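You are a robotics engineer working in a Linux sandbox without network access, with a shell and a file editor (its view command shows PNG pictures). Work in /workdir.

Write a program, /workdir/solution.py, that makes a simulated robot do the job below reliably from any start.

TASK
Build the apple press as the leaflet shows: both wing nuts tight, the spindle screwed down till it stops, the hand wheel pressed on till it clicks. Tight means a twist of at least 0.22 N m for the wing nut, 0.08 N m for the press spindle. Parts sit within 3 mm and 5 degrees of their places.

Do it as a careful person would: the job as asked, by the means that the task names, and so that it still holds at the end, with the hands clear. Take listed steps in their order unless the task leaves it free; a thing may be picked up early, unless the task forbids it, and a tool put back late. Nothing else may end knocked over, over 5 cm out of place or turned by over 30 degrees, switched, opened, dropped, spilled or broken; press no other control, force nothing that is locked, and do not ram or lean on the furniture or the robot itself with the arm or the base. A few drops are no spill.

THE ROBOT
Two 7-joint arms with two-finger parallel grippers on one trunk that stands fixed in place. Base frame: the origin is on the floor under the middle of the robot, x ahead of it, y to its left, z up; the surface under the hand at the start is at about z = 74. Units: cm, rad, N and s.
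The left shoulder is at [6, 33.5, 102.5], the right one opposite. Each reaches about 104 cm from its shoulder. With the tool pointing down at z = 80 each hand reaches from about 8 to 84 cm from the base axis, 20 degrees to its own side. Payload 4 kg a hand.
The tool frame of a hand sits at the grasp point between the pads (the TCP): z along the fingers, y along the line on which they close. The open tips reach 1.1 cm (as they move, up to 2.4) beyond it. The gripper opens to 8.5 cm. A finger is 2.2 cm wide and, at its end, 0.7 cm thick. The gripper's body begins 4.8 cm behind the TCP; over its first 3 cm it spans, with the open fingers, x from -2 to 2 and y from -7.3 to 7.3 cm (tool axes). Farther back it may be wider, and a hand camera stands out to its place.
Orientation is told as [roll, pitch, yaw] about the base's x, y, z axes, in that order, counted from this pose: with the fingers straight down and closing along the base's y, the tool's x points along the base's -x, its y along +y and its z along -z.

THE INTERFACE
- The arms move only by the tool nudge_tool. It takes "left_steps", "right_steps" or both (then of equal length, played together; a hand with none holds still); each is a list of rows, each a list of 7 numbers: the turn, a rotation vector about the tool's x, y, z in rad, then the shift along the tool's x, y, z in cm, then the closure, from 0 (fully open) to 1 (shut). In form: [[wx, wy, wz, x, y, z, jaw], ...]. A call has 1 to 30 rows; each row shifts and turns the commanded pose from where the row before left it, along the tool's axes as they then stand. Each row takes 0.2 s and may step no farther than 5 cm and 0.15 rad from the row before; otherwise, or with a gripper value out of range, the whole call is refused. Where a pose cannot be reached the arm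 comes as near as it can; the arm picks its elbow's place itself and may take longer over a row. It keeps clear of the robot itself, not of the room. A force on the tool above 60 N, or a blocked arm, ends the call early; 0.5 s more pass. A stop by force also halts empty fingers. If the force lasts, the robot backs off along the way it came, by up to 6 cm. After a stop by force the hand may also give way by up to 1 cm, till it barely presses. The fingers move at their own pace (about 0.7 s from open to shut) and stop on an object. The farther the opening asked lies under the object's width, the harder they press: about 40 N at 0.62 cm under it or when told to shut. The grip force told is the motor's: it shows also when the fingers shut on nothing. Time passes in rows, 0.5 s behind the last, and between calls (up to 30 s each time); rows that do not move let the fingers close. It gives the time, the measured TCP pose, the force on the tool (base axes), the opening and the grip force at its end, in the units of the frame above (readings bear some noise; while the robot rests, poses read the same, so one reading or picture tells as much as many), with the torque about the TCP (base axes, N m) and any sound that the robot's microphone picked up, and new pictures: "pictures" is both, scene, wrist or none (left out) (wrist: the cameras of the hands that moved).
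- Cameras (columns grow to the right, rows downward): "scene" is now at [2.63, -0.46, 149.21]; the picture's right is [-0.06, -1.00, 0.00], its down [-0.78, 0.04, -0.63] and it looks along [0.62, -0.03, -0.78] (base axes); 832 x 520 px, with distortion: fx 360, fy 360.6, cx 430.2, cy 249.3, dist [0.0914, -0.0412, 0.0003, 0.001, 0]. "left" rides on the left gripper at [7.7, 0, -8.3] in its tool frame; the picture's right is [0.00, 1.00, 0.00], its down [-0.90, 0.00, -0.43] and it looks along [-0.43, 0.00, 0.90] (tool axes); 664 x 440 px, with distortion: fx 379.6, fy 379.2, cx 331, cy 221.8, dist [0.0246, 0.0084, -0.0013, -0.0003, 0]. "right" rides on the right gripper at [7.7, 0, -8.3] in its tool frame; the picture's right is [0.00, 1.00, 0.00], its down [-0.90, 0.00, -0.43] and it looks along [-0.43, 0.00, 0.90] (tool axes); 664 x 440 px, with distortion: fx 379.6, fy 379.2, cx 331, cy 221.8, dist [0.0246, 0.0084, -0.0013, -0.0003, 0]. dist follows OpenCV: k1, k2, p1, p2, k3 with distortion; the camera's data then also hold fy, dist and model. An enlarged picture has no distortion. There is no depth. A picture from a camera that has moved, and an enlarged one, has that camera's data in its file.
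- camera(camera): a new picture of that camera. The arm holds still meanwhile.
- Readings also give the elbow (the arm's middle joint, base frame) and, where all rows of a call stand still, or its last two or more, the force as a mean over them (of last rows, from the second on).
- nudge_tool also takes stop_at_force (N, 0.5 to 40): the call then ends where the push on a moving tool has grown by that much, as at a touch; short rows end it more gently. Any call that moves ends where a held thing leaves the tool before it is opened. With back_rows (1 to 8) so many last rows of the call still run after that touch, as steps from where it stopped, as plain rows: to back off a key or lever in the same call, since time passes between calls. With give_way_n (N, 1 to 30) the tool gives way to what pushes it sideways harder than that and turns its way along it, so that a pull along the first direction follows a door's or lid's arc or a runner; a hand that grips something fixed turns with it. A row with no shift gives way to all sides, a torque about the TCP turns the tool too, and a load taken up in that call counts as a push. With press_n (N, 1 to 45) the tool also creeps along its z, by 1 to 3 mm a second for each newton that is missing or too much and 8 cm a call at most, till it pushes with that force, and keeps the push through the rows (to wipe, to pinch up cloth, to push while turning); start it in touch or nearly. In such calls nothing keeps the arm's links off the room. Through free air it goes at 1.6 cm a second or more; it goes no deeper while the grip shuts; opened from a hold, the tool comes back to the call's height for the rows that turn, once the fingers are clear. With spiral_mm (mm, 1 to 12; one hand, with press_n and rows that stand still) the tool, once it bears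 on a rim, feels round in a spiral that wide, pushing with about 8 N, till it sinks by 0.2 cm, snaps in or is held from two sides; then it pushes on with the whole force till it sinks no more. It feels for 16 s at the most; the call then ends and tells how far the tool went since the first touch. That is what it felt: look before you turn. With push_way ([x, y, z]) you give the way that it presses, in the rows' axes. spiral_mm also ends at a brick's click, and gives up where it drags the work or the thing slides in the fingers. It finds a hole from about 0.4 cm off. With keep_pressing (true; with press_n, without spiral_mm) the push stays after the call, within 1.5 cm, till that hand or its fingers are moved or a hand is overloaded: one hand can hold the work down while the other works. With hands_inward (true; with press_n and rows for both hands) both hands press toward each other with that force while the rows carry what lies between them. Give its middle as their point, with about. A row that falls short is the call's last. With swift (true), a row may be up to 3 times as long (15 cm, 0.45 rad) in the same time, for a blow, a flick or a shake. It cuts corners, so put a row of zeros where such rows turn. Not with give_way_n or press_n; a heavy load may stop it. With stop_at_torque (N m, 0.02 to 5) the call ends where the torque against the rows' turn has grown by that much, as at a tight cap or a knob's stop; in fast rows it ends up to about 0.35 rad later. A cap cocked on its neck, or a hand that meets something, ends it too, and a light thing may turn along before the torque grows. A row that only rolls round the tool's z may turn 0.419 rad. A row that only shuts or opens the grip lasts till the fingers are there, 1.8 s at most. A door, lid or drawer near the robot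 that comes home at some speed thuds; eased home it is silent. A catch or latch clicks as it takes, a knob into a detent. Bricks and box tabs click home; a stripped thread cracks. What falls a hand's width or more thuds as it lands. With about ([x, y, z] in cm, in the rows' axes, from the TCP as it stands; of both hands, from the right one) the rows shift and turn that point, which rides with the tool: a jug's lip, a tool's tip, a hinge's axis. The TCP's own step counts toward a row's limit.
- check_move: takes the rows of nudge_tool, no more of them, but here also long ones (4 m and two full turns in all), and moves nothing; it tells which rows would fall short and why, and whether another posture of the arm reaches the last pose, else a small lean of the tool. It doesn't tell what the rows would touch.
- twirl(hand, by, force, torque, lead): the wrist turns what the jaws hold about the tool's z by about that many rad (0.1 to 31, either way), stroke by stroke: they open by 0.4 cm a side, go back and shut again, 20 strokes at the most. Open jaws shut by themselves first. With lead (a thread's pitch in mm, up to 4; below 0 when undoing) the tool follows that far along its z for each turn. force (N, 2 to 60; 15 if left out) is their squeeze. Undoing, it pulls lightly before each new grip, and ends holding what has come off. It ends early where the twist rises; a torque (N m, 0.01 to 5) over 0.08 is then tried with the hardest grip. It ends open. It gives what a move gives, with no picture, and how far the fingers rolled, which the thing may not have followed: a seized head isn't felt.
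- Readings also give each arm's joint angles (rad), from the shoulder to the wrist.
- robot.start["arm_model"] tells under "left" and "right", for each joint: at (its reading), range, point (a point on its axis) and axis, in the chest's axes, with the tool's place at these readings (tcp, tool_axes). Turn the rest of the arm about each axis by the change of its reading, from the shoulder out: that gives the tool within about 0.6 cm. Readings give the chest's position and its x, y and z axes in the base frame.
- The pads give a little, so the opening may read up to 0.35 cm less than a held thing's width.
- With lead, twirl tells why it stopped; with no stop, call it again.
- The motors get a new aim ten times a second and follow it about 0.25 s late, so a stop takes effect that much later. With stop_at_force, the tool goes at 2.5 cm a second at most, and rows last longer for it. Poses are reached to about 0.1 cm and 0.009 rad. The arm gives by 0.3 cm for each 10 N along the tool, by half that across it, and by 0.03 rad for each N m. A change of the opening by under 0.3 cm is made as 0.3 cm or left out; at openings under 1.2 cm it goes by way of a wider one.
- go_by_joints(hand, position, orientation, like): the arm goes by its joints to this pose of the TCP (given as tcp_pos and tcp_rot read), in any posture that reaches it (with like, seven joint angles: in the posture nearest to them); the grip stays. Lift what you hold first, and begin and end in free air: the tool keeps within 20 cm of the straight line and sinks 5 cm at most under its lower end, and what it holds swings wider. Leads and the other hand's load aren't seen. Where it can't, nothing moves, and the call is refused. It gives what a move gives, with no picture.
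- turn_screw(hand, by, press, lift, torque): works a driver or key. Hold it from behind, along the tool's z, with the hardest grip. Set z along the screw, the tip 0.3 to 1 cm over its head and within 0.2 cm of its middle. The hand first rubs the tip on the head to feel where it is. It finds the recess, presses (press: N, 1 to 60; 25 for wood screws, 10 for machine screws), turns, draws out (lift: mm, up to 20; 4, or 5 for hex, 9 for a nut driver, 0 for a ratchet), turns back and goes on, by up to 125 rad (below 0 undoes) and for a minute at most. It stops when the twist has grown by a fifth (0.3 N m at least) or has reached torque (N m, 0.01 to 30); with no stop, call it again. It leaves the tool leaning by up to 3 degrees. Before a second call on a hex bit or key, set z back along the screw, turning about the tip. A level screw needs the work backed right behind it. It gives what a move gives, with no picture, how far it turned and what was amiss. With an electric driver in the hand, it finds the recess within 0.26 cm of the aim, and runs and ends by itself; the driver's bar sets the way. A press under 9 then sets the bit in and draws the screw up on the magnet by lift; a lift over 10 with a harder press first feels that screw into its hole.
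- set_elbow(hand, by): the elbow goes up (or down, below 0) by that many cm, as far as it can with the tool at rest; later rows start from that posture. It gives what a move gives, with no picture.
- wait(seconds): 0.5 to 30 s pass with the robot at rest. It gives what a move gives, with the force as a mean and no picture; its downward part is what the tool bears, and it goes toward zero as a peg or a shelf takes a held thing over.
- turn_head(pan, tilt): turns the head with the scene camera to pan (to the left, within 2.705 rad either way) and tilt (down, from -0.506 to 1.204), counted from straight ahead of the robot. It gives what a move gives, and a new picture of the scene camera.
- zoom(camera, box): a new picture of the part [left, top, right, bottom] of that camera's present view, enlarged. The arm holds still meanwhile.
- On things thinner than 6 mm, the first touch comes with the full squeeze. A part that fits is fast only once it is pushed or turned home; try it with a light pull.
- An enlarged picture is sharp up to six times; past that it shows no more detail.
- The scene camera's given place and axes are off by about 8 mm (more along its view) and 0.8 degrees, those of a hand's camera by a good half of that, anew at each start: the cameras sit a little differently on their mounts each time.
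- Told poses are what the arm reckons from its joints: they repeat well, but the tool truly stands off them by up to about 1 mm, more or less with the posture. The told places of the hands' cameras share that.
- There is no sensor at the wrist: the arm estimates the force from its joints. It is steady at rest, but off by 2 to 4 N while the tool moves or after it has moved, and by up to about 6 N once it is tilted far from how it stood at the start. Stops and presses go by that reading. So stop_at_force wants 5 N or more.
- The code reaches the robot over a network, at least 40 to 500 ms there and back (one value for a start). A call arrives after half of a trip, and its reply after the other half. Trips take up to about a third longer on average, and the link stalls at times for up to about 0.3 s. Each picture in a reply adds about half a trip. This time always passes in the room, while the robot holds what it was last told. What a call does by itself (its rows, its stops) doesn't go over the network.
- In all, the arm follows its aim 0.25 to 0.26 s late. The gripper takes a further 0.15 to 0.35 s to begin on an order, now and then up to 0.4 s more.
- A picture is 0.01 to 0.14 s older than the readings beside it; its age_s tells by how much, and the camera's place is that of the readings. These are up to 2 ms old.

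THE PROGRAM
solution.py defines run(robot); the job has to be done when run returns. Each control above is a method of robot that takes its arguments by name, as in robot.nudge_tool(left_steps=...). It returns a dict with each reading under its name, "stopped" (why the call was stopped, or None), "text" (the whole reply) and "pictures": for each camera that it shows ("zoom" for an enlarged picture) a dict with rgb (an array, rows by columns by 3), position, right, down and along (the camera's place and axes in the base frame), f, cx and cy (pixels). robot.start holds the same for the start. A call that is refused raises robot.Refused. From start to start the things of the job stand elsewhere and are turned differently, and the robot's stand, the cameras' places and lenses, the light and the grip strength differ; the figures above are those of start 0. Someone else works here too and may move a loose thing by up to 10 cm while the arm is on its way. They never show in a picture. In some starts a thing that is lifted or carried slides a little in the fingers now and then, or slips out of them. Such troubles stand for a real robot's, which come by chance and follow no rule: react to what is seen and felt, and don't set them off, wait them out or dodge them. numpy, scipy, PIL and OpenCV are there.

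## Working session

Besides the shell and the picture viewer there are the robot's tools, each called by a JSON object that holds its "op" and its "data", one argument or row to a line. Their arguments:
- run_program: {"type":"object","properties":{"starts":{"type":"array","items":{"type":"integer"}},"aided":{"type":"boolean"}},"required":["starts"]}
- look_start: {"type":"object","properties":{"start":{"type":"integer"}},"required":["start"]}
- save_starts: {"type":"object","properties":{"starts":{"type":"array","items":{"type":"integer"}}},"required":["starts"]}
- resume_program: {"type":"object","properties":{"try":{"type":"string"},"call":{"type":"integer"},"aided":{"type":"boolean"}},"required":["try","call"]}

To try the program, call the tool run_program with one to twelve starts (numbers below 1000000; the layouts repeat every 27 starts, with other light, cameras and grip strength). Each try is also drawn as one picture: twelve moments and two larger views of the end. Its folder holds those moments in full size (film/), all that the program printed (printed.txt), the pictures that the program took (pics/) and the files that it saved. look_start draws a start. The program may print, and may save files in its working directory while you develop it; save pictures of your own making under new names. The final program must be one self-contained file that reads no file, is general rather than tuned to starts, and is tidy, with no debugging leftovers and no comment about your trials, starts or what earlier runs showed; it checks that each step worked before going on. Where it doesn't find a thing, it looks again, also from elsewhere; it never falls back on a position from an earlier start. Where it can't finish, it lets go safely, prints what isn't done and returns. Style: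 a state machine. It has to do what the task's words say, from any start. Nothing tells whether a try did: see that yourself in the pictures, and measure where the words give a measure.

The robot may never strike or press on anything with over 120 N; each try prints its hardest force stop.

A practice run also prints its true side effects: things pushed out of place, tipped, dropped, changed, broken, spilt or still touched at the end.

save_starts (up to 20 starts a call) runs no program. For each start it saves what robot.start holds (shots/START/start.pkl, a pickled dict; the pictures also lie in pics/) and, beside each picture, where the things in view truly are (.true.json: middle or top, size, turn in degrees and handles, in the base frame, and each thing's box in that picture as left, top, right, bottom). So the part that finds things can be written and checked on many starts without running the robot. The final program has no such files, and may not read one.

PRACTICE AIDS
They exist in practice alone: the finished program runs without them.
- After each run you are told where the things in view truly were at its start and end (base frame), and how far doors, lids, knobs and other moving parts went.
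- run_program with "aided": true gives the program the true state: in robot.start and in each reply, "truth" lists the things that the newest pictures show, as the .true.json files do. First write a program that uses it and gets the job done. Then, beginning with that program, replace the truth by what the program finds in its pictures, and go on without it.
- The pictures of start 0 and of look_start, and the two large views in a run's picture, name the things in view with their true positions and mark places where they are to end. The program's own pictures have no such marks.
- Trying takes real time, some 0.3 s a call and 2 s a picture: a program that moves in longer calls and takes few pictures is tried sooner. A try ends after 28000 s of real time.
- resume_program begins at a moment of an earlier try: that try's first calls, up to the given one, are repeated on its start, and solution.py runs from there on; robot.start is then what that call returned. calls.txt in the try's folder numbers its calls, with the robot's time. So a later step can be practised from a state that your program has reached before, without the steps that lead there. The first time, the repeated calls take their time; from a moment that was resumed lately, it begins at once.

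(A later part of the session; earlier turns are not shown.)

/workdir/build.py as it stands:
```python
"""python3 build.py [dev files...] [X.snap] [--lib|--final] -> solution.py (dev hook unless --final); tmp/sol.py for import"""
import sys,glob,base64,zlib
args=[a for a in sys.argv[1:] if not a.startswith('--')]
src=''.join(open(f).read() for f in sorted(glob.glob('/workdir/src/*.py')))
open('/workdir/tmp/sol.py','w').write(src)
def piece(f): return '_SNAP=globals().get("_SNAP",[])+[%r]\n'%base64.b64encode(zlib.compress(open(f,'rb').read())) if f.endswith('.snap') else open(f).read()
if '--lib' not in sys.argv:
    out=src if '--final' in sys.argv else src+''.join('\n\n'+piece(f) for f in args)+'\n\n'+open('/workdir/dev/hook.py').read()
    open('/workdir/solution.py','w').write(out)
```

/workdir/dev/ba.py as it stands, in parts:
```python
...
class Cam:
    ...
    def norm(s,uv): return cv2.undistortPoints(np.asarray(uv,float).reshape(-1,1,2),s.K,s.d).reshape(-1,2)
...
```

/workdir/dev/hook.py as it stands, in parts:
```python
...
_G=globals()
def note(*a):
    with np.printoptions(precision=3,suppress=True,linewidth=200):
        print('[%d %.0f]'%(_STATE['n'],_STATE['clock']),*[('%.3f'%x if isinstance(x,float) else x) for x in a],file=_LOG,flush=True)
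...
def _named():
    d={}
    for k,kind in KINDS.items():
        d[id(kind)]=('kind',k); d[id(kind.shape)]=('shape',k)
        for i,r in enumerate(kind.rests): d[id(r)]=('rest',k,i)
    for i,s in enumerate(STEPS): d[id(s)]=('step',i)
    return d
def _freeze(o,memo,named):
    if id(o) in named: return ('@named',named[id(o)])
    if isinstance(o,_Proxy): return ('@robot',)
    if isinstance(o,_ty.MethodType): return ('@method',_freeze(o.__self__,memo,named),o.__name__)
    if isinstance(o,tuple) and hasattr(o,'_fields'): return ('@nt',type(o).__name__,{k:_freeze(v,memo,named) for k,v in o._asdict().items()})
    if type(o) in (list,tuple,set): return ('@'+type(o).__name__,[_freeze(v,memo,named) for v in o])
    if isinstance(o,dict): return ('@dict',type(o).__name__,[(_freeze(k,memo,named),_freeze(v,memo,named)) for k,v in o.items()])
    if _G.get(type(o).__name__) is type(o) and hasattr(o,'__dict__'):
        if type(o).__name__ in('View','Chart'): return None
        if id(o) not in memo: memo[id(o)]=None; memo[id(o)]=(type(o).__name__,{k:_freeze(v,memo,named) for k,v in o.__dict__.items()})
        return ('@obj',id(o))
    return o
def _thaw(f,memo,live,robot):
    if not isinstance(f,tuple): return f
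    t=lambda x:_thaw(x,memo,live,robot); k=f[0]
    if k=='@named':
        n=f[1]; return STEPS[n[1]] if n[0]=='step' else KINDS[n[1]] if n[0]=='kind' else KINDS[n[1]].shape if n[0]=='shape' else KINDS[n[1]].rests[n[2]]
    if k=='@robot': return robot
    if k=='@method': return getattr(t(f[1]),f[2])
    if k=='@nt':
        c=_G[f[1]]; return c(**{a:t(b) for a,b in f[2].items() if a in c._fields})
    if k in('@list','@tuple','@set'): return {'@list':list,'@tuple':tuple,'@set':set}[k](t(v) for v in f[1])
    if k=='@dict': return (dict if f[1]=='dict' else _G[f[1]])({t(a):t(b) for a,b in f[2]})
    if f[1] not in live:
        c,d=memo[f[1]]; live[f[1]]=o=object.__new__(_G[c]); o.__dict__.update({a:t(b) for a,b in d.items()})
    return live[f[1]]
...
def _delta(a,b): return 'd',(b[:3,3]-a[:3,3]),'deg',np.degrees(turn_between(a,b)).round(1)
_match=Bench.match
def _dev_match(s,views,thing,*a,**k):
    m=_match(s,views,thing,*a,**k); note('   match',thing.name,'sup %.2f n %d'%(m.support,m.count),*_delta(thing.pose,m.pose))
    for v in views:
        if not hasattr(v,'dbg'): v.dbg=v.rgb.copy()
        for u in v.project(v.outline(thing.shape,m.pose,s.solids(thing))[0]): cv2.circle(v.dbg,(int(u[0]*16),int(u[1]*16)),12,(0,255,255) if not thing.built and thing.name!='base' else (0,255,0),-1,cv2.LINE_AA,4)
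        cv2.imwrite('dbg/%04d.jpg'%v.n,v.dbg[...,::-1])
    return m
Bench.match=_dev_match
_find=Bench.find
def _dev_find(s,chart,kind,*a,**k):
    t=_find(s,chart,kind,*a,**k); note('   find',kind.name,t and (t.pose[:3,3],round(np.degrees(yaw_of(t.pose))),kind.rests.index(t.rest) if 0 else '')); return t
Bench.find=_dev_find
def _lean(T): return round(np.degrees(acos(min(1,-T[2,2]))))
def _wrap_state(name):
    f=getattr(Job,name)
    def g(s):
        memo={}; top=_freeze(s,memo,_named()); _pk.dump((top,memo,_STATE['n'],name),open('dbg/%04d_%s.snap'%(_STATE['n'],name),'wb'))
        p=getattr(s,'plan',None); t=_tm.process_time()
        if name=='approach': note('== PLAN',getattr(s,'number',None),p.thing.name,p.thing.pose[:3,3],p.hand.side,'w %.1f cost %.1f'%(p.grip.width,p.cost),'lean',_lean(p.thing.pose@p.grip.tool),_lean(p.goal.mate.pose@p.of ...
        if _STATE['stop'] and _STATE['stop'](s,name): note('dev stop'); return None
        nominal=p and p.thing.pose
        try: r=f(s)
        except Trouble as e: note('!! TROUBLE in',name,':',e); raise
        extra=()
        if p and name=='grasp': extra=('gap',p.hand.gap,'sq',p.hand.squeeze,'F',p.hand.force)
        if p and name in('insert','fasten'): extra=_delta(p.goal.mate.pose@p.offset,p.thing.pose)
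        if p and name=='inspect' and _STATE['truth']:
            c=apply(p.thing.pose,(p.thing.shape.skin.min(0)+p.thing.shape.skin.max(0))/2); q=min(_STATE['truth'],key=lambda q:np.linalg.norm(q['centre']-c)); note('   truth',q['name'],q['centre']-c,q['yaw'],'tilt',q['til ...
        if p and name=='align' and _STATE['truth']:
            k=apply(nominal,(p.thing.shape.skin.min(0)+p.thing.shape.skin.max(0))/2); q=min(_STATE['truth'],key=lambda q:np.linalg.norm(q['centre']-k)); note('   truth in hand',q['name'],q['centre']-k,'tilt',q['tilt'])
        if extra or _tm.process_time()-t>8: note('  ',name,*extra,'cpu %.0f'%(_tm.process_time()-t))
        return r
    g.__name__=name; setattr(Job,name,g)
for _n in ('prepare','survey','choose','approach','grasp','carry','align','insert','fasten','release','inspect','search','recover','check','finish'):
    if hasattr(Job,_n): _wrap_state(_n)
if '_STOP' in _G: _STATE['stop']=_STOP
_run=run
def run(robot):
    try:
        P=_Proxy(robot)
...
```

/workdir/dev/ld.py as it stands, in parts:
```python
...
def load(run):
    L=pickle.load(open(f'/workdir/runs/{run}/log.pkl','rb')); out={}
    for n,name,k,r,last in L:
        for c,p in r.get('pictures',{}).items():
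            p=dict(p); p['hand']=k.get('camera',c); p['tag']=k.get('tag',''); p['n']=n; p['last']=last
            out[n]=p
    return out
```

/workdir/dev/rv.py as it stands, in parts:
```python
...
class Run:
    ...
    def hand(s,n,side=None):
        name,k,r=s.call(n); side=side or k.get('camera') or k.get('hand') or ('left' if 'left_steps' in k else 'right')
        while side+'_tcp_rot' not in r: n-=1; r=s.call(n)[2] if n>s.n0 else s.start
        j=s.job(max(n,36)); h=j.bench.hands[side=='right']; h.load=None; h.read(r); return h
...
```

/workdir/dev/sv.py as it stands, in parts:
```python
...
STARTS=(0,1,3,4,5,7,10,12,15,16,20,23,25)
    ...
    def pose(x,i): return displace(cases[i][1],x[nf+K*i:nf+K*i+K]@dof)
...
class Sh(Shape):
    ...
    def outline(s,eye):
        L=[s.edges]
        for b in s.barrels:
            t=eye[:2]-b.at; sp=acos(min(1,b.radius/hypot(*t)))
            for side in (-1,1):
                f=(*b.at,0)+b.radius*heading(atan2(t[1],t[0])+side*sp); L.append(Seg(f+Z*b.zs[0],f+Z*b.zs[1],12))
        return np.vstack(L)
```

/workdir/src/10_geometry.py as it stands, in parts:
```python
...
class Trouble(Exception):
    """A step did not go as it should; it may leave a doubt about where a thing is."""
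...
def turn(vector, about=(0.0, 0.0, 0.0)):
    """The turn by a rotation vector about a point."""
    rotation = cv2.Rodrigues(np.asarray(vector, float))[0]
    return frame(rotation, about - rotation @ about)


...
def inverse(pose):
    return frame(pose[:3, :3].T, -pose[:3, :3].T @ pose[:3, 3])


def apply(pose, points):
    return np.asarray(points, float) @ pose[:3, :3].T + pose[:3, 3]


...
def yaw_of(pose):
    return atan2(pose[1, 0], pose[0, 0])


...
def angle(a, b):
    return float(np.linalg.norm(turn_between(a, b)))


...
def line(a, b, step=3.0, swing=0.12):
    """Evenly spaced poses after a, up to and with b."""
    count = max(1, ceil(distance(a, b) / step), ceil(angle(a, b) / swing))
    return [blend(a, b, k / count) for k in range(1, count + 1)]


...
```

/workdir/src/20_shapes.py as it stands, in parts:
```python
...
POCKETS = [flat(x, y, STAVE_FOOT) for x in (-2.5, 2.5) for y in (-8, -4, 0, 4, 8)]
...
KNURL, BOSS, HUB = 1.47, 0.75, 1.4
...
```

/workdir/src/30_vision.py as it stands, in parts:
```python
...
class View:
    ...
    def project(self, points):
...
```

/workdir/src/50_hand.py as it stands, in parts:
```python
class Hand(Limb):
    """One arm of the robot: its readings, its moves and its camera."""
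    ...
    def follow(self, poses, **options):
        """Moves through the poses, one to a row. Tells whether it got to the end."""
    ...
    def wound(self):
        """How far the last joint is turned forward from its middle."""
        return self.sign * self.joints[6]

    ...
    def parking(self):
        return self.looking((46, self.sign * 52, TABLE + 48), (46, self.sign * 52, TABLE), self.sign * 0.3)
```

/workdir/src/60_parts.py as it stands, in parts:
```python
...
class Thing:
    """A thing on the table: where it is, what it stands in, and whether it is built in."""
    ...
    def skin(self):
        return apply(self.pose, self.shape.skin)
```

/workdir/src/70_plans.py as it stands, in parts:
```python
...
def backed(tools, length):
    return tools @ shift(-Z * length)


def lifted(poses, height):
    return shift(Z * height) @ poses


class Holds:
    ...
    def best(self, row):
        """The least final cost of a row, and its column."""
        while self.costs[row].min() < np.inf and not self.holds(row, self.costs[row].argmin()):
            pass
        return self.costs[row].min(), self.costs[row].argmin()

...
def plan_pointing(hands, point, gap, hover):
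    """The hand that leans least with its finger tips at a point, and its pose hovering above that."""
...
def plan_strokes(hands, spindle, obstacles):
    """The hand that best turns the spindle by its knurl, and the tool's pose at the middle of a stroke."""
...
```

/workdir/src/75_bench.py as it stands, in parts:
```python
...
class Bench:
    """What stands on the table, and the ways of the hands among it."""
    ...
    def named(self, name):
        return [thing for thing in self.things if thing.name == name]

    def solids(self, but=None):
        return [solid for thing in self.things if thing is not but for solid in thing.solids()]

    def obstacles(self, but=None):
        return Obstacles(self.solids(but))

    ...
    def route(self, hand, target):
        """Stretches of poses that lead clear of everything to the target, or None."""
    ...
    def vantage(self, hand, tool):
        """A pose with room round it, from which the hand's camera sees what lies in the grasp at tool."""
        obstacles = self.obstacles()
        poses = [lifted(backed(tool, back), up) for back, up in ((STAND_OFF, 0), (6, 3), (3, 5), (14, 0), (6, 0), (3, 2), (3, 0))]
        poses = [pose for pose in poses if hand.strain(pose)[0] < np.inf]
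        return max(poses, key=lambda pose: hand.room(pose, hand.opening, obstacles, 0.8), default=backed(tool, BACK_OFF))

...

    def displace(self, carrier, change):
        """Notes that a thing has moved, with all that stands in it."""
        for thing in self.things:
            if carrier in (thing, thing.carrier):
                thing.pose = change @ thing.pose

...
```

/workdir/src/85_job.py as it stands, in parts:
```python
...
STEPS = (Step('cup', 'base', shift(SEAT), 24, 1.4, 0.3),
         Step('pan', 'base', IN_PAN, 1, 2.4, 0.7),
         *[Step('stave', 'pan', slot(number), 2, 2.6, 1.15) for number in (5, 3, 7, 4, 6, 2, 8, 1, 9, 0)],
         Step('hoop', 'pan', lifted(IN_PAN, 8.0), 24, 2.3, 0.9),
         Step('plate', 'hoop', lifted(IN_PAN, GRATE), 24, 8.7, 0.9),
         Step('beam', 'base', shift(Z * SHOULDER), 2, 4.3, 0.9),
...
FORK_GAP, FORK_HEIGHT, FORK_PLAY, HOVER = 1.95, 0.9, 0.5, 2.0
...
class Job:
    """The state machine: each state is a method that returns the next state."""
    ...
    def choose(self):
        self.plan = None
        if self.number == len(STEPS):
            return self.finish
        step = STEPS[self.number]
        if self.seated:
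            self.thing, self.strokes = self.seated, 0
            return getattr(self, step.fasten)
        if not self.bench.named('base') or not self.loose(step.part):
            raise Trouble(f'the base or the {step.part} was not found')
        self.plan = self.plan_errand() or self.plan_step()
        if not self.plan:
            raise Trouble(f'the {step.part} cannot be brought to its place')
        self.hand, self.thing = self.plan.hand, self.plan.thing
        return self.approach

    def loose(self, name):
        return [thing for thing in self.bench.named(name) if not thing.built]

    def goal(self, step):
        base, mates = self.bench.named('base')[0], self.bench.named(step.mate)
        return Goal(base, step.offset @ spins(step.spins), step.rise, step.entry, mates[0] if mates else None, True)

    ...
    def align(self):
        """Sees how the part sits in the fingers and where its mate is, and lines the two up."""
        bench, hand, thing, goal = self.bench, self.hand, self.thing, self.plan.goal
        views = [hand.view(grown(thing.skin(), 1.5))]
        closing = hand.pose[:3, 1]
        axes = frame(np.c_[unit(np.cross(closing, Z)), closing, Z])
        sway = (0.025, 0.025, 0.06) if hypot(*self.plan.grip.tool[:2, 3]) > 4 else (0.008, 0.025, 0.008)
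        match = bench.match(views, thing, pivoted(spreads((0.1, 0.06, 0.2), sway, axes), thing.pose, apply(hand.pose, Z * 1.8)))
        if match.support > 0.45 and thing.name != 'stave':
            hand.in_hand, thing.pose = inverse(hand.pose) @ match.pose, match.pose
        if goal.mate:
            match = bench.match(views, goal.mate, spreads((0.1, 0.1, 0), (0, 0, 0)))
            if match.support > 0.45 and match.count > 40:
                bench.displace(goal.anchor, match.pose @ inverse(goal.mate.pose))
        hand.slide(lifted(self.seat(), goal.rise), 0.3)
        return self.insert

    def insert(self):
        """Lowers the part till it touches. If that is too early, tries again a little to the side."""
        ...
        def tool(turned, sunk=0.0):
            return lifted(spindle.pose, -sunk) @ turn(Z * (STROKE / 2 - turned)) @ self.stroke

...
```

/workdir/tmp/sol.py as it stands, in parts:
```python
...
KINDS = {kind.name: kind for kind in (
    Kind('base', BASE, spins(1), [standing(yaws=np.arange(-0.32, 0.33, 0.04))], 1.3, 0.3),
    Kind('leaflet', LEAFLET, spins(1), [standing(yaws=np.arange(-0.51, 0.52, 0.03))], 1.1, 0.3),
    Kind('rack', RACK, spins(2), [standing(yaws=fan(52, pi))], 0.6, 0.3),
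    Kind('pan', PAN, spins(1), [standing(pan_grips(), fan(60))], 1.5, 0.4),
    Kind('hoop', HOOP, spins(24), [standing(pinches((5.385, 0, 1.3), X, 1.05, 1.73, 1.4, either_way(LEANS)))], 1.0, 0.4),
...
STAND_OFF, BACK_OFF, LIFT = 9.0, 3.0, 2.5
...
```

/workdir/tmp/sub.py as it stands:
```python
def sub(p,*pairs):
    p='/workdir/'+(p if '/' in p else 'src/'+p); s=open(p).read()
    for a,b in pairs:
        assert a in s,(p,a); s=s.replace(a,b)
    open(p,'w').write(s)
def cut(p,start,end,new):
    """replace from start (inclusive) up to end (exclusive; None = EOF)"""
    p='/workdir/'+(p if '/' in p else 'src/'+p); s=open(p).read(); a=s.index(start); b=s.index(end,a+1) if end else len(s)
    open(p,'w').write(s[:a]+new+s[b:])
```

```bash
        bench, hand, spindle = self.bench, self.hand, self.thing
        self.count_stroke(60)

        def tool(turned, sunk=0.0):
            return lifted(spindle.pose, -sunk) @ turn(Z * (STROKE / 2 - turned)) @ self.stroke

        views = [hand.view(grown(spindle.skin(), 1.0))]
        hand.follow(line(hand.aim, tool(0), 1.0, 0.14)[-1:] if angle(hand.aim, tool(0)) < 0.1 else
                    [tool(turned) for turned in np.linspace(angle(hand.aim, tool(0)), 0, 14)])
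        views.append(hand.view(grown(spindle.skin(), 1.0)))
        spindle.pose = bench.confirm(views, spindle, spreads((0.04, 0.04, 0.06), (0, 0, 0)))
        hand.follow([tool(0)])
        hand.open_to(KNURL_WIDTH - 1.0)
        idle, begin = hand.torque[2], hand.pose
        way = [tool(turned, (SPINDLE_PITCH + 0.2) * turned / (2 * pi)) for turned in np.linspace(0, STROKE, 17)[1:]]
        hand.follow(way, stop_at_torque=SPINDLE_TWIST)
        tight = hand.twist() - idle > SPINDLE_TWIST
        spindle.pose = lifted(spindle.pose, -SPINDLE_PITCH * angle(begin, hand.pose) / (2 * pi))
        hand.open_to(KNURL_WIDTH + 1.0)
        if not tight or self.height() > PRESSED + 0.3:
            return self.turn_spindle
        hand.slide(backed(hand.aim, BACK_OFF), 0.6)
        return self.advance

    def press_wheel(self):
        """Pushes on the hub with the closed finger tips, harder and harder, till it clicks."""
        bench, wheel = self.bench, self.thing
        hand, pose = plan_pointing(bench.hands, apply(wheel.pose, Z * HUB), 0.0, HOVER)
        self.hand, hand.opening = hand, 0.0
        out = pose[:3, 2] * (1, 1, 0)
        pose = shift(unit(out) * min(0.7, 10 * hypot(*out[:2]))) @ pose @ turn(Z * pi / 2)
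        bench.send(hand, pose)
        if hand.follow(line(pose, lifted(pose, -HOVER - 0.5), 0.15), stop_at_force=TOUCH):
            raise Trouble('the fingers did not meet the wheel', wheel)
        heard = hand.text
        for force in (15, 25, 35, 45, 45):
            if 'click' not in heard:
                hand.follow([hand.aim] * 8, press_n=force, push_way=(-hand.aim[2, :3]).tolist())
                heard = hand.text
        hand.slide(pose, 0.5)
        wheel.pose = bench.confirm([hand.view(grown(wheel.skin(), 1.0))], wheel, spreads((0.04, 0.04, 0.2), (0, 0, 0)))
        if 'click' not in heard:
            raise Trouble('the wheel did not click')
        return self.advance

    # when something goes wrong, and at the end

    def recover(self):
        """Puts back what is held, gets the hand clear, and looks for what is in doubt."""
        hand, doubt = self.hand, getattr(self.trouble, 'doubt', None)
        self.setbacks += 1
        if self.plan:
            self.thing.shunned.append(self.plan.option)
        if hand and hand.holds() and self.plan.goal is not self.way_back:
            hand.slide(lifted(hand.aim, max(lifted(self.seat(), self.plan.goal.rise)[2, 3] - hand.aim[2, 3], 0)), 0.5)
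            self.plan = self.plan._replace(goal=self.way_back, offset=self.way_back.offsets[0])
            return self.carry
        if hand and hand.load:
            if hand.holds():
                hand.follow(line(hand.aim, lifted(hand.aim, TABLE - hand.load.skin()[:, 2].min() - 0.5), 0.3), stop_at_force=TOUCH)
            doubt, hand.load = hand.load, None
        if hand and self.setbacks <= PATIENCE + 1:
            self.withdraw(hand)
        if self.setbacks > PATIENCE:
            return self.finish
        self.plan, self.thing = None, doubt
        return self.search if doubt else self.choose if hand else self.survey

    def withdraw(self, hand):
        if self.plan:
            hand.open_to(self.plan.grip.width + self.plan.grip.spare)
        if hand.room(hand.aim, hand.opening, self.bench.obstacles()) < 1.0:
            hand.slide(backed(hand.aim, BACK_OFF), 0.6)

    def finish(self):
        for hand in self.bench.hands:
            with contextlib.suppress(Trouble, self.robot.Refused):
                self.bench.park(hand)
        if self.number < len(STEPS):
            undone = ', '.join(dict.fromkeys(step.part for step in STEPS[self.number:]))
            print(f'Not done: {undone}. Last trouble: {self.trouble}.')
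        else:
            print('The apple press is built.')
        return None


def run(robot):
    Job(robot).run()
E
python3 - <<'E'
from sub import *
sub('10_geometry.py',('import itertools\n','import contextlib\nimport itertools\n'))
sub('20_shapes.py',('POCKETS = [(x, y) for x','POCKETS = [flat(x, y, STAVE_FOOT) for x'))
E
```

```text
(no output)
```

```bash
cd /workdir/tmp && python3 - <<'E'
from sub import *
sub('85_job.py',('''        hand.follow(line(hand.aim, tool(0), 1.0, 0.14)[-1:] if angle(hand.aim, tool(0)) < 0.1 else
                    [tool(turned) for turned in np.linspace(angle(hand.aim, tool(0)), 0, 14)])
''','''        hand.follow([tool(turned) for turned in np.linspace(angle(hand.aim, tool(0)), 0, 14)])
'''),('''        self.plan = None
        if self.number == len''','''        self.plan = self.hand = None
        if self.number == len'''),('bench.displace(','bench.relocate('))
sub('75_bench.py',('def displace(self','def relocate(self'))
cut('dev/hook.py','_match=Bench.match','for _n in (','''_match=Bench.match
def _dev_match(s,views,thing,freedoms,pose=None):
    m=_match(s,views,thing,freedoms,pose); note('   match',thing.name,'sup %.2f n %d'%(m.support,m.count),*_delta(thing.pose if pose is None else pose,m.pose))
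    for v in views:
        if not hasattr(v,'dbg'): v.dbg=v.rgb.copy(); v.best={}
        if v.best.get(id(thing),-1)>m.support: continue
        if id(thing) in v.best: v.dbg=v.rgb.copy()
        v.best[id(thing)]=m.support
        for u in v.project(v.outline(thing.shape,m.pose,s.solids(thing))[0]): cv2.circle(v.dbg,(int(u[0]*16),int(u[1]*16)),12,(0,255,255) if not thing.built and thing.name!='base' else (0,255,0),-1,cv2.LINE_AA,4)
        cv2.imwrite('dbg/%04d.jpg'%v.n,v.dbg[...,::-1])
    return m
Bench.match=_dev_match
_find=Bench.find
def _dev_find(s,chart,kind,*a,**k):
    t=_find(s,chart,kind,*a,**k); note('   find',kind.name,None if t is None else (t[:3,3],round(np.degrees(yaw_of(t))),t[2,:3])); return t
Bench.find=_dev_find
def _lean(T): return round(np.degrees(acos(min(1,-T[2,2]))))
_twist=Hand.twist
def _dev_twist(s): t=_twist(s); note('     twist',float(t),'F',s.force,'sq',s.squeeze,'q6 %.2f q7 %.2f'%(s.joints[5],s.wound())); return t
Hand.twist=_dev_twist
def _wrap_state(name):
    f=getattr(Job,name)
    def g(s):
        memo={}; top=_freeze(s,memo,_named()); _pk.dump((top,memo,_STATE['n'],name),open('dbg/%04d_%s.snap'%(_STATE['n'],name),'wb'))
        p=getattr(s,'plan',None); t=_tm.process_time()
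        if name=='approach': note('== PLAN',getattr(s,'number',None),p.thing.name,p.thing.pose[:3,3],p.hand.side,'w %.1f cost %.1f'%(p.grip.width,p.cost),'lean',_lean(p.thing.pose@p.grip.tool),_lean(p.goal.anchor.pose@p.offset@p.grip.tool),'' if p.goal.final else 'STAGE')
        if name in('search','survey','recover','finish'): note('>>',name)
        if _STATE['stop'] and _STATE['stop'](s,name): note('dev stop'); return None
        nominal=p and p.thing.pose
        try: r=f(s)
        except Trouble as e: note('!! TROUBLE in',name,':',e); raise
        extra=()
        if p and name=='grasp': extra=('gap',p.hand.gap,'sq',p.hand.squeeze,'F',p.hand.force)
        if p and name=='insert': extra=_delta(p.goal.anchor.pose@p.offset,p.thing.pose)
        if name.startswith('reach'): extra=(s.hand.side,'lean',_lean(s.hand.aim))
        if name.startswith(('turn','press')): extra=(s.strokes,'at',apply(inverse(s.bench.named('base')[0].pose),s.thing.pose[:3,3]))
        if p and name=='inspect' and _STATE['truth']:
            c=apply(p.thing.pose,(p.thing.shape.skin.min(0)+p.thing.shape.skin.max(0))/2); q=min(_STATE['truth'],key=lambda q:np.linalg.norm(q['centre']-c)); note('   truth',q['name'],q['centre']-c,q['yaw'],'tilt',q['tilt'],q['foot_top_z'])
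        if extra or _tm.process_time()-t>8: note('  ',name,*extra,'cpu %.0f'%(_tm.process_time()-t))
        return r
    g.__name__=name; setattr(Job,name,g)
''')
sub('dev/hook.py',("'fasten','release'","'reach_nut','turn_nut','reach_spindle','turn_spindle','press_wheel','advance','release'"),
("    if _G.get(type(o).__name__) is type(o) and hasattr","    if isinstance(o,Exception): return ('@trouble',str(o),_freeze(getattr(o,'doubt',None),memo,named))\n    if _G.get(type(o).__name__) is type(o) and hasattr"),
("    if k=='@robot': return robot\n","    if k=='@robot': return robot\n    if k=='@trouble': return Trouble(f[1],t(f[2]))\n"))
E
cat > ../dev/offline.py <<'E'
"""plans the whole job on the stored layouts, with routes; python3 dev/offline.py [starts]"""
import sys; sys.path.insert(0,'/workdir/dev')
from sv import *
F=pickle.load(open('/workdir/tmp/found.pkl','rb'))
class Rb: start=pickle.load(open('/workdir/shots/0/start.pkl','rb'))
def lean(T): return round(np.degrees(acos(min(1,-T[2,2]))))
def setup(s):
    j=Job(Rb); b=j.bench
    for k,L in F[s].items():
        for T in L: b.things.append(Thing(KINDS[k],T))
    b.hull=cv2.convexHull(np.float32([t.pose[:2,3] for t in b.things])); r=b.named('rack')[0]
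    b.things+=[Thing(KINDS['stave'],r.pose@p,r) for p in POCKETS]
    for h in b.hands: h.aim=h.pose=h.parking()
    return j
def play(j,out):
    b=j.bench; base=b.named('base')[0]
    for _ in range(45):
        if j.number==len(STEPS): break
        st=STEPS[j.number]
        try: j.choose()
        except Trouble as e:
            out.append('%s:---'%st.part); th=j.loose(st.part)[0]; th.pose=base.pose@st.offset; th.built=True; j.number+=1; continue
        p=j.plan; th=p.thing; h=p.hand; T=p.goal.anchor.pose@p.offset; flag=''
        for o in b.hands:
            if o is not h: o.aim=o.parking()
        h.opening=p.grip.width+p.grip.spare; V=b.vantage(h,th.pose@p.grip.tool)
        if b.route(h,V) is None: flag+='!A'
        h.aim=V; h.gap=h.opening
        if b.route(h,backed(th.pose@p.grip.tool,3)) is None: flag+='!G'
        h.aim=lifted(th.pose@p.grip.tool,th.rise); h.load,h.in_hand=th,inverse(p.grip.tool); h.gap=h.opening=p.grip.width
        if b.route(h,lifted(T@p.grip.tool,p.goal.rise)) is None: flag+='!C'
        out.append('%s%s:%s%d/%d%s=%.1f%s'%(th.name[:2],'' if p.goal.final else '*',h.side[0].upper(),lean(th.pose@p.grip.tool),lean(T@p.grip.tool),'d' if p.grip.drop else 'e' if p.grip.width==2.6 else 'r' if p.grip.rough else '',p.cost,flag))
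        h.load=None; th.pose=T; h.gap=h.opening=p.grip.width+p.grip.spare; h.aim=backed(lifted(T@p.grip.tool,p.grip.drop),3); V=b.vantage(h,backed(h.aim,-3))
        if b.route(h,V) is None: out[-1]+='!I'
        h.aim=V; th.carrier=None if p.goal.anchor is b else p.goal.anchor; th.rise=max(LIFT,p.goal.rise)
        if p.goal.final:
            th.built=True; j.number+=1
            try:
                if th.name=='nut':
                    g,V=plan_pointing(b.hands,apply(T,Z*FORK_HEIGHT),FORK_GAP,HOVER); g.gap=g.opening=FORK_GAP; th.pose=lifted(T,-0.8)
                if th.name=='spindle':
                    g,V=plan_strokes(b.hands,th,b.obstacles(th)); V=backed(V,3); g.gap=g.opening=3.9; th.pose=lifted(T,-1.85)
                if th.name=='wheel':
                    g,V=plan_pointing(b.hands,apply(T,Z*HUB),0,HOVER); g.gap=g.opening=0; V=V@turn(Z*pi/2)
                if st.fasten:
                    for o in b.hands:
                        if o is not g: o.aim=o.parking()
                    out[-1]+='[%s%d%s]'%(g.side[0].upper(),lean(V),'' if b.route(g,V) else '!'); g.aim=V
            except Trouble as e: out[-1]+='[!%s]'%e
if __name__=='__main__':
  for s in [int(a) for a in sys.argv[1:]] or STARTS:
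    t=time.time(); j=setup(s); out=[]; play(j,out)
    print(s,j.bench.named('base')[0].pose[:2,3].round(),' '.join(out),'%.0fs'%(time.time()-t),flush=True)
E
cd /workdir && python3 build.py && export OMP_NUM_THREADS=1 && (timeout 560 python3 dev/offline.py 0 3 5 10 15 20 25 > tmp/o1.txt 2>&1 & timeout 560 python3 dev/offline.py 1 4 7 12 16 23 > tmp/o2.txt 2>&1; wait); cat tmp/o1.txt tmp/o2.txt
```

```text
0 [68. -5.] cu:R0/0=0.0 pa:R15/15=0.1 st:R40/40=0.7 st:R12/12=0.5 st:L12/12=0.7 st:R15/15=0.5 st:L15/15=1.0 st:L18/18=0.6 st:L12/12=0.3 st:L12/12=0.3 st:L4/4=0.7 st:L12/12=0.3 ho:L15/15=1.1 pl:L22/22=0.1 be:R28/28=0.9 nu:R22/68=3.8[R0] nut:--- sp:R59/24=1.0[R22] wh:R22/22=0.9[R7] 30s
3 [73.  5.] cu:R8/8=0.0 pa:R15/15=0.1 st*:L15/15=3.7 st:L28/28e=0.6 st*:L15/15=3.8 st:L34/34e=0.7 st:L12/12=0.8 st*:L15/15=6.6 st:L46/46d=3.5 st:L15/15=1.4 st:L15/15=0.5 st:L12/12=0.3 st:L12/12=0.3 st:L8/8=0.5 st:L8/8=0.4 ho:L15/15=1.2 pl:L22/22=0.1 be:L34/34=1.8 nu:R22/68=1.9[R12] nu:L34/56=2.7[L6] spindle:--- wh:R46/46=1.5[L14] 27s
5 [68. 10.] cu:R8/8=0.0 pa*:R0/0=3.1 pa:R15/15=0.1 st:L34/34=0.7 st:L15/15e=0.6 st:L4/4=0.1 st:L15/15=1.7 st:L12/12=0.2 st:L8/8=0.1 st:L0/0=0.0 st:L4/4=0.0 st:L0/0=0.0 st:L0/0=0.0 ho:L0/0=1.0 pl:L15/15=0.1 be:L22/22=0.7 nu:R22/68=1.7[L8] nu:R22/68=1.8[L0] sp:R23/60=0.8[L22] wh:R28/28=1.0[L4] 20s
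10 [68. 15.] nu*:L22/22r=7.9 cu:R8/8=0.0 pa:R22/22=0.1 st:L28/28=0.6 st:L4/4=0.4 st:L4/4=0.1 st:L12/12=0.9 st:L8/8=0.1 st:L4/4=0.0 st:L0/0=0.0 st:L0/0=0.0 st:L0/0=0.0 st:L0/0=0.0 ho:L8/8=1.0 pl:L22/22=0.1 be:L22/22=0.7 nu:R22/68=1.7[L4] nu:R22/68=1.8[L0] sp:R16/67=0.8[L15] wh:R34/34=1.2[L1] 20s
15 [68. 10.] nu*:L28/28r=8.7 cu:R15/15=0.1 pa:R15/15=0.1 st:L34/34=0.7 st:L12/12=0.6 st:L4/4=0.1 st:L12/12=1.7 st:L12/12=0.3 st:L8/8=0.1 st:L0/0=0.0 st:L4/4=0.0 st:L0/0=0.0 st:L0/0=0.0 ho:L0/0=1.0 pl:L15/15=0.1 be:L22/22=0.7 nu:R22/68=1.7[L8] nu:R22/68=1.8[L0] sp:R16/67=4.2[L22] wh:R40/40=1.5[L4] 18s
20 [73. -0.] cu:R0/0=0.0 pa:R15/15=0.1 st*:L18/18=3.9 st:R28/28e=0.8 st*:L18/18=4.0 st:L40/40e=0.9 st:L12/12=1.4 st*:L18/18=6.6 st:R52/52d=3.5 st*:L18/18=6.6 st:L52/52d=3.5 st:L22/22=0.7 st:L15/15=0.5 st:L15/15=0.5 st:L8/8=1.2 st:L15/15=0.7 ho:L34/34=1.3 pl:L28/28=0.2 be:L46/46=1.7 nu:R22/68=1.7[R9] nu:R22/68=1.9[L9] spindle:--- wh:R46/46=1.7[L18] 24s
25 [73.  0.] cu:R0/0=0.0 pa:R15/15=0.1 st*:L18/18=3.8 st:R28/28e=0.8 st:R12/12=2.7 st:L12/12=1.3 st*:L18/18=6.5 st:R52/52d=3.5 st*:L18/18=6.6 st:L52/52d=3.5 st:L22/22=0.7 st:L15/15=0.5 st:L15/15=0.5 st:L8/8=1.2 st:L15/15=0.7 ho:L34/34=1.3 pl:L34/34=0.3 be:L46/46=1.8 nu:R22/68=1.7[R9] nu:R22/68=1.8[L9] sp*:R39/40=4.4 sp:R15/67=0.7[L40] wh:R34/34=1.2[L18] 19s
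1 [68.  5.] cu:R8/8=0.0 pa:R0/0=0.0 st:L34/34=0.8 st:L12/12=1.2 st:L4/4=0.3 st*:L0/0=3.9 st:R15/15=0.9 st:L12/12=0.4 st:L8/8=0.1 st:L4/4=0.0 st:L4/4=0.0 st:L0/0=0.0 st:L0/0=0.0 ho:L0/0=1.0 pl:L15/15=0.1 be:L22/22=0.9 nu:L28/62=3.3[R4] nu*:R0/0r=7.5 nu:R22/68=1.7[L0] sp:R16/67=0.8[L22] wh:R28/28=1.0[L7] 25s
4 [68.  5.] nu*:L28/28=7.2 cu:R0/0=0.0 pa:R15/15=0.1 st:L34/34=0.8 st:L12/12=1.2 st:L4/4=0.3 st*:L0/0=3.9 st:R15/15=0.9 st:L12/12=0.4 st:L8/8=0.1 st:L4/4=0.0 st:L4/4=0.0 st:L0/0=0.0 st:L0/0=0.0 ho:L0/0=1.0 pl:L15/15=0.1 be:L28/28=0.8 nu:R22/68=1.7[R4] nu*:R22/22=6.7 nu:R22/68=1.7[L0] sp*:R39/40=4.4 sp:R15/67=0.7[L22] wh:R22/22=1.0[L7] 24s
7 [68. 15.] cu:R8/8=0.0 pan:--- st:L28/28=0.6 st:L4/4=0.4 st:L4/4=0.1 st:L12/12=0.9 st:L8/8=0.1 st:L4/4=0.0 st:L0/0=0.0 st:L0/0=0.0 st:L0/0=0.0 st:L0/0=0.0 ho:L15/15=1.1 pl:L8/8=0.0 be:L15/15=0.7 nu:L34/56=3.1[L4] nu*:R22/22r=7.6 nu:R22/68=1.8[L0] sp*:R7/8=3.9 sp:R22/60=0.7[L15] wh:R34/34=1.2[L1] 25s
12 [68. -5.] cu:R8/8=0.0 pa:R0/0=0.0 st:R34/34=0.7 st:R4/4=0.3 st:L12/12=0.7 st:R12/12=0.4 st:L15/15=1.0 st:R8/8=0.1 st:R12/12=0.2 st:R12/12=0.3 st:R18/18=0.6 st:L12/12=0.3 ho:L15/15=1.1 pl:L22/22=0.1 be:R28/28=0.9 nu:R22/68=1.7[R0] nu:L28/62=1.8[L4] sp:R23/60=0.8[R22] wh:R15/15=0.9[R7] 16s
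16 [68. 15.] nu*:L22/22r=7.7 sp*:L27/28=4.9 cu:R8/8=0.0 pa:R22/22=0.1 st:L28/28=0.6 st:L4/4=0.4 st:L4/4=0.1 st:L12/12=0.9 st:L8/8=0.1 st:L4/4=0.0 st:L0/0=0.0 st:L0/0=0.0 st:L0/0=0.0 st:L0/0=0.0 ho:L8/8=1.0 pl:L34/34=0.3 be:L15/15=0.7 nu:R22/68=1.7[L4] nu*:R8/8=6.5 nu:L64/26=1.7[L0] sp:L22/60=0.7[L15] wh:R34/34=1.1[L1] 30s
23 [68. 10.] cu:R8/8=0.0 pa:R15/15=0.1 st:L34/34=0.7 st:L12/12=0.6 st:L4/4=0.1 st:L12/12=1.7 st:L12/12=0.3 st:L8/8=0.1 st:L0/0=0.0 st:L4/4=0.0 st:L0/0=0.0 st:L0/0=0.0 ho:L8/8=1.0 pl:L15/15=0.1 be:L28/28=0.7 nu*:R0/0r=7.5 nu:R22/68=1.7[L8] nu:L64/26=1.7[L0] sp*:R14/15=3.8 sp:L22/60=0.7[L22] wh:R40/40=1.5[L4] 31s
```

{"op": "run_program", "data": {
  "starts": [5,12,23,25],
  "aided": true
}}

```text
start 5: the program ran to its end; ended at 2085 s after 1077 calls; force stops 0; side effects: none; picture: runs/020_start5/film.png
truly, at the start (base frame, cm): steel juice cup middle [62.5, -43.8, 75.8], turned 31.0 degrees; juice pan middle [74.2, -13.2, 75.3], turned 91.0 degrees; basket stave middle [55.1, 46.1, 79.1], turned -115.0 degrees; basket stave middle [53.4, 42.5, 79.1], turned -115.0 degrees; basket stave middle [51.7, 38.8, 79.1], turned -115.0 degrees; basket stave middle [49.9, 35.2, 79.1], turned -115.0 degrees; basket stave middle [48.2, 31.6, 79.1], turned -115.0 degrees; basket stave middle [59.6, 43.9, 79.1], turned -115.0 degrees; basket stave middle [57.9, 40.3, 79.1], turned -115.0 degrees; basket stave middle [56.2, 36.7, 79.1], turned -115.0 degrees; basket stave middle [54.5, 33.1, 79.1], turned -115.0 degrees; basket stave middle [52.8, 29.5, 79.1], turned -115.0 degrees; basket hoop middle [73.0, 37.0, 74.9], turned 168.0 degrees; pressing plate middle [71.2, 56.4, 78.3], turned -128.0 degrees; cross beam middle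 [48.5, -16.6, 75.0], turned -86.0 degrees; wing nut middle [65.7, -37.2, 74.7], turned -2.0 degrees
truly, at the end (base frame, cm): steel juice cup middle [55.9, 10.0, 77.0], turned 106.0 degrees; juice pan middle [66.1, 10.1, 80.9], turned -90.0 degrees; basket stave middle [65.9, 5.2, 84.5], turned 162.0 degrees; basket stave middle [62.3, 10.1, 84.5], turned 90.0 degrees; basket stave middle [65.9, 15.0, 84.5], turned -162.0 degrees; basket stave middle [63.3, 7.1, 84.5], turned 126.0 degrees; basket stave middle [63.3, 13.2, 84.5], turned -126.0 degrees; basket stave middle [72.7, 10.1, 84.5], turned 90.0 degrees; basket stave middle [69.1, 5.2, 84.5], turned -162.0 degrees; basket stave middle [69.1, 15.1, 84.5], turned 162.0 degrees; basket stave middle [71.7, 7.1, 84.5], turned -126.0 degrees; basket stave middle [71.7, 13.1, 84.5], turned 126.0 degrees; basket hoop middle [67.6, 10.1, 88.5], turned 137.0 degrees; pressing plate middle [67.6, 10.0, 85.9], turned -162.0 degrees; cross beam middle [67.6, 9.9, 93.4], turned -90.0 degrees; wing nut middle [67.5, 20.1, 95.5], turned 95.0 degrees
Not done: wheel. Last trouble: the wheel did not click.

start 12: the program ran to its end; ended at 6079 s after 4560 calls; force stops 0; side effects: none; picture: runs/020_start12/film.png
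truly, at the start (base frame, cm): steel juice cup middle [69.2, -52.2, 75.8], turned -180.0 degrees; juice pan middle [74.4, -29.1, 75.3], turned 179.0 degrees; basket stave middle [53.6, 30.1, 79.1], turned -104.0 degrees; basket stave middle [52.7, 26.2, 79.1], turned -104.0 degrees; basket stave middle [51.7, 22.3, 79.1], turned -104.0 degrees; basket stave middle [50.8, 18.4, 79.1], turned -104.0 degrees; basket stave middle [49.8, 14.6, 79.1], turned -104.0 degrees; basket stave middle [58.5, 28.9, 79.1], turned -104.0 degrees; basket stave middle [57.5, 25.0, 79.1], turned -104.0 degrees; basket stave middle [56.6, 21.1, 79.1], turned -104.0 degrees; basket stave middle [55.6, 17.3, 79.1], turned -104.0 degrees; basket stave middle [54.7, 13.4, 79.1], turned -104.0 degrees; basket hoop middle [72.6, 18.8, 74.9], turned -92.0 degrees; pressing plate middle [76.8, 34.4, 78.3], turned 143.0 degrees; cross beam middle [47.1, -37.2, 75.0], turned 82.0 degrees; wing nut middle [47.5, 3.2, 74.7], turned -143.0 degrees
truly, at the end (base frame, cm): steel juice cup middle [55.9, -5.0, 77.0], turned -105.0 degrees; juice pan middle [66.1, -5.1, 80.9], turned -90.0 degrees; basket stave middle [63.3, -2.0, 84.5], turned -126.0 degrees; basket stave middle [62.3, -5.1, 84.5], turned -90.0 degrees; basket stave middle [63.3, -8.1, 84.5], turned -54.0 degrees; basket stave middle [65.9, -10.0, 84.5], turned 162.0 degrees; basket stave middle [69.1, -10.1, 84.5], turned -162.0 degrees; basket stave middle [69.1, -0.2, 84.5], turned 162.0 degrees; basket stave middle [72.7, -5.1, 84.5], turned -90.0 degrees; basket stave middle [71.7, -2.1, 84.5], turned -54.0 degrees; basket stave middle [65.9, -0.2, 84.5], turned -162.0 degrees; basket stave middle [71.7, -8.2, 84.5],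 turned -126.0 degrees; basket hoop middle [67.5, -5.1, 88.5], turned -107.0 degrees; pressing plate middle [67.8, -5.3, 85.9], turned 143.0 degrees; cross beam middle [67.5, -5.1, 93.4], turned 90.0 degrees; wing nut middle [67.5, -15.1, 95.5], turned 23.0 degrees
Not done: spindle, wheel. Last trouble: the spindle does not come to a stop.

start 23: the program ran to its end; ended at 7676 s after 4580 calls; force stops 0; side effects: none; picture: runs/020_start23/film.png
truly, at the start (base frame, cm): steel juice cup middle [61.6, -42.0, 75.8], turned -138.0 degrees; juice pan middle [70.4, -14.4, 75.3], turned -87.0 degrees; basket stave middle [59.5, 42.8, 79.1], turned -94.0 degrees; basket stave middle [59.2, 38.8, 79.1], turned -94.0 degrees; basket stave middle [58.9, 34.8, 79.1], turned -94.0 degrees; basket stave middle [58.7, 30.8, 79.1], turned -94.0 degrees; basket stave middle [58.4, 26.8, 79.1], turned -94.0 degrees; basket stave middle [64.5, 42.4, 79.1], turned -94.0 degrees; basket stave middle [64.2, 38.5, 79.1], turned -94.0 degrees; basket stave middle [63.9, 34.5, 79.1], turned -94.0 degrees; basket stave middle [63.7, 30.5, 79.1], turned -94.0 degrees; basket stave middle [63.4, 26.5, 79.1], turned -94.0 degrees; basket hoop middle [77.3, 32.3, 74.9], turned 74.0 degrees; pressing plate middle [55.9, 56.7, 78.3], turned 11.0 degrees; cross beam middle [48.3, -20.4, 75.0], turned -92.0 degrees; wing nut middle [50.0, 30.7, 74.7], turned -1.0 degrees
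truly, at the end (base frame, cm): steel juice cup middle [55.9, 10.1, 77.0], turned -92.0 degrees; juice pan middle [66.1, 10.1, 80.9], turned -90.0 degrees; basket stave middle [69.1, 5.2, 84.5], turned -162.0 degrees; basket stave middle [71.7, 7.0, 84.5], turned -126.0 degrees; basket stave middle [65.9, 5.2, 84.5], turned 162.0 degrees; basket stave middle [63.3, 7.1, 84.5], turned 126.0 degrees; basket stave middle [62.3, 10.1, 84.5], turned -90.0 degrees; basket stave middle [72.7, 10.2, 84.5], turned 90.0 degrees; basket stave middle [69.1, 15.1, 84.5], turned 162.0 degrees; basket stave middle [71.7, 13.2, 84.5], turned 126.0 degrees; basket stave middle [65.9, 15.1, 84.5], turned -162.0 degrees; basket stave middle [63.3, 13.2, 84.5], turned 54.0 degrees; basket hoop middle [67.6, 10.1, 88.5], turned 45.0 degrees; pressing plate middle [67.7, 10.2, 85.9], turned -139.0 degrees; cross beam middle [67.5, 10.1, 93.4], turned -90.0 degrees; wing nut middle [67.4, -0.1, 95.5], turned 46.0 degrees
Not done: spindle, wheel. Last trouble: the spindle does not come to a stop.

start 25: the program ran to its end; ended at 1274 s after 726 calls; force stops 0; side effects: none; picture: runs/020_start25/film.png
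truly, at the start (base frame, cm): steel juice cup middle [63.5, -39.4, 75.8], turned -12.0 degrees; juice pan middle [72.4, -25.1, 75.3], turned -102.0 degrees; basket stave middle [53.0, 33.9, 79.1], turned -80.0 degrees; basket stave middle [53.7, 30.0, 79.1], turned -80.0 degrees; basket stave middle [54.4, 26.0, 79.1], turned -80.0 degrees; basket stave middle [55.1, 22.1, 79.1], turned -80.0 degrees; basket stave middle [55.8, 18.2, 79.1], turned -80.0 degrees; basket stave middle [57.9, 34.8, 79.1], turned -80.0 degrees; basket stave middle [58.6, 30.9, 79.1], turned -80.0 degrees; basket stave middle [59.3, 26.9, 79.1], turned -80.0 degrees; basket stave middle [60.0, 23.0, 79.1], turned -80.0 degrees; basket stave middle [60.7, 19.0, 79.1], turned -80.0 degrees; basket hoop middle [76.4, 24.6, 74.9], turned -137.0 degrees; pressing plate middle [89.5, 43.2, 78.3], turned 139.0 degrees; cross beam middle [53.6, -29.0, 75.0], turned -82.0 degrees; wing nut middle [51.8, -0.8, 74.7], turned -139.0 degrees
truly, at the end (base frame, cm): steel juice cup middle [61.5, 1.5, 77.0], turned 79.0 degrees; juice pan middle [71.8, 1.8, 80.9], turned -88.0 degrees; basket stave middle [68.0, 1.7, 84.5], turned -88.0 degrees; basket stave middle [71.8, -3.0, 84.5], turned -16.0 degrees; basket stave middle [74.7, 6.8, 84.5], turned -16.0 degrees; basket stave middle [69.0, 4.7, 84.5], turned 56.0 degrees; basket stave middle [69.2, -1.3, 84.5], turned -52.0 degrees; basket stave middle [71.4, 6.9, 84.5], turned 20.0 degrees; basket stave middle [77.3, 5.0, 84.5], turned -52.0 degrees; basket stave middle [77.4, -1.0, 84.5], turned -124.0 degrees; basket hoop middle [73.2, 2.3, 88.5], turned -151.0 degrees; pressing plate middle [73.5, 1.9, 85.9], turned 81.0 degrees; cross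 beam middle [73.1, 1.7, 93.4], turned -88.0 degrees; wing nut middle [73.5, -8.3, 95.5], turned 37.0 degrees; wing nut middle [72.8, 11.8, 96.2], turned -97.0 degrees; press spindle middle [87.6, -51.2, 75.1], turned -114.0 degrees
Not done: nut, spindle, wheel. Last trouble: the nut is not between the fingers.
```

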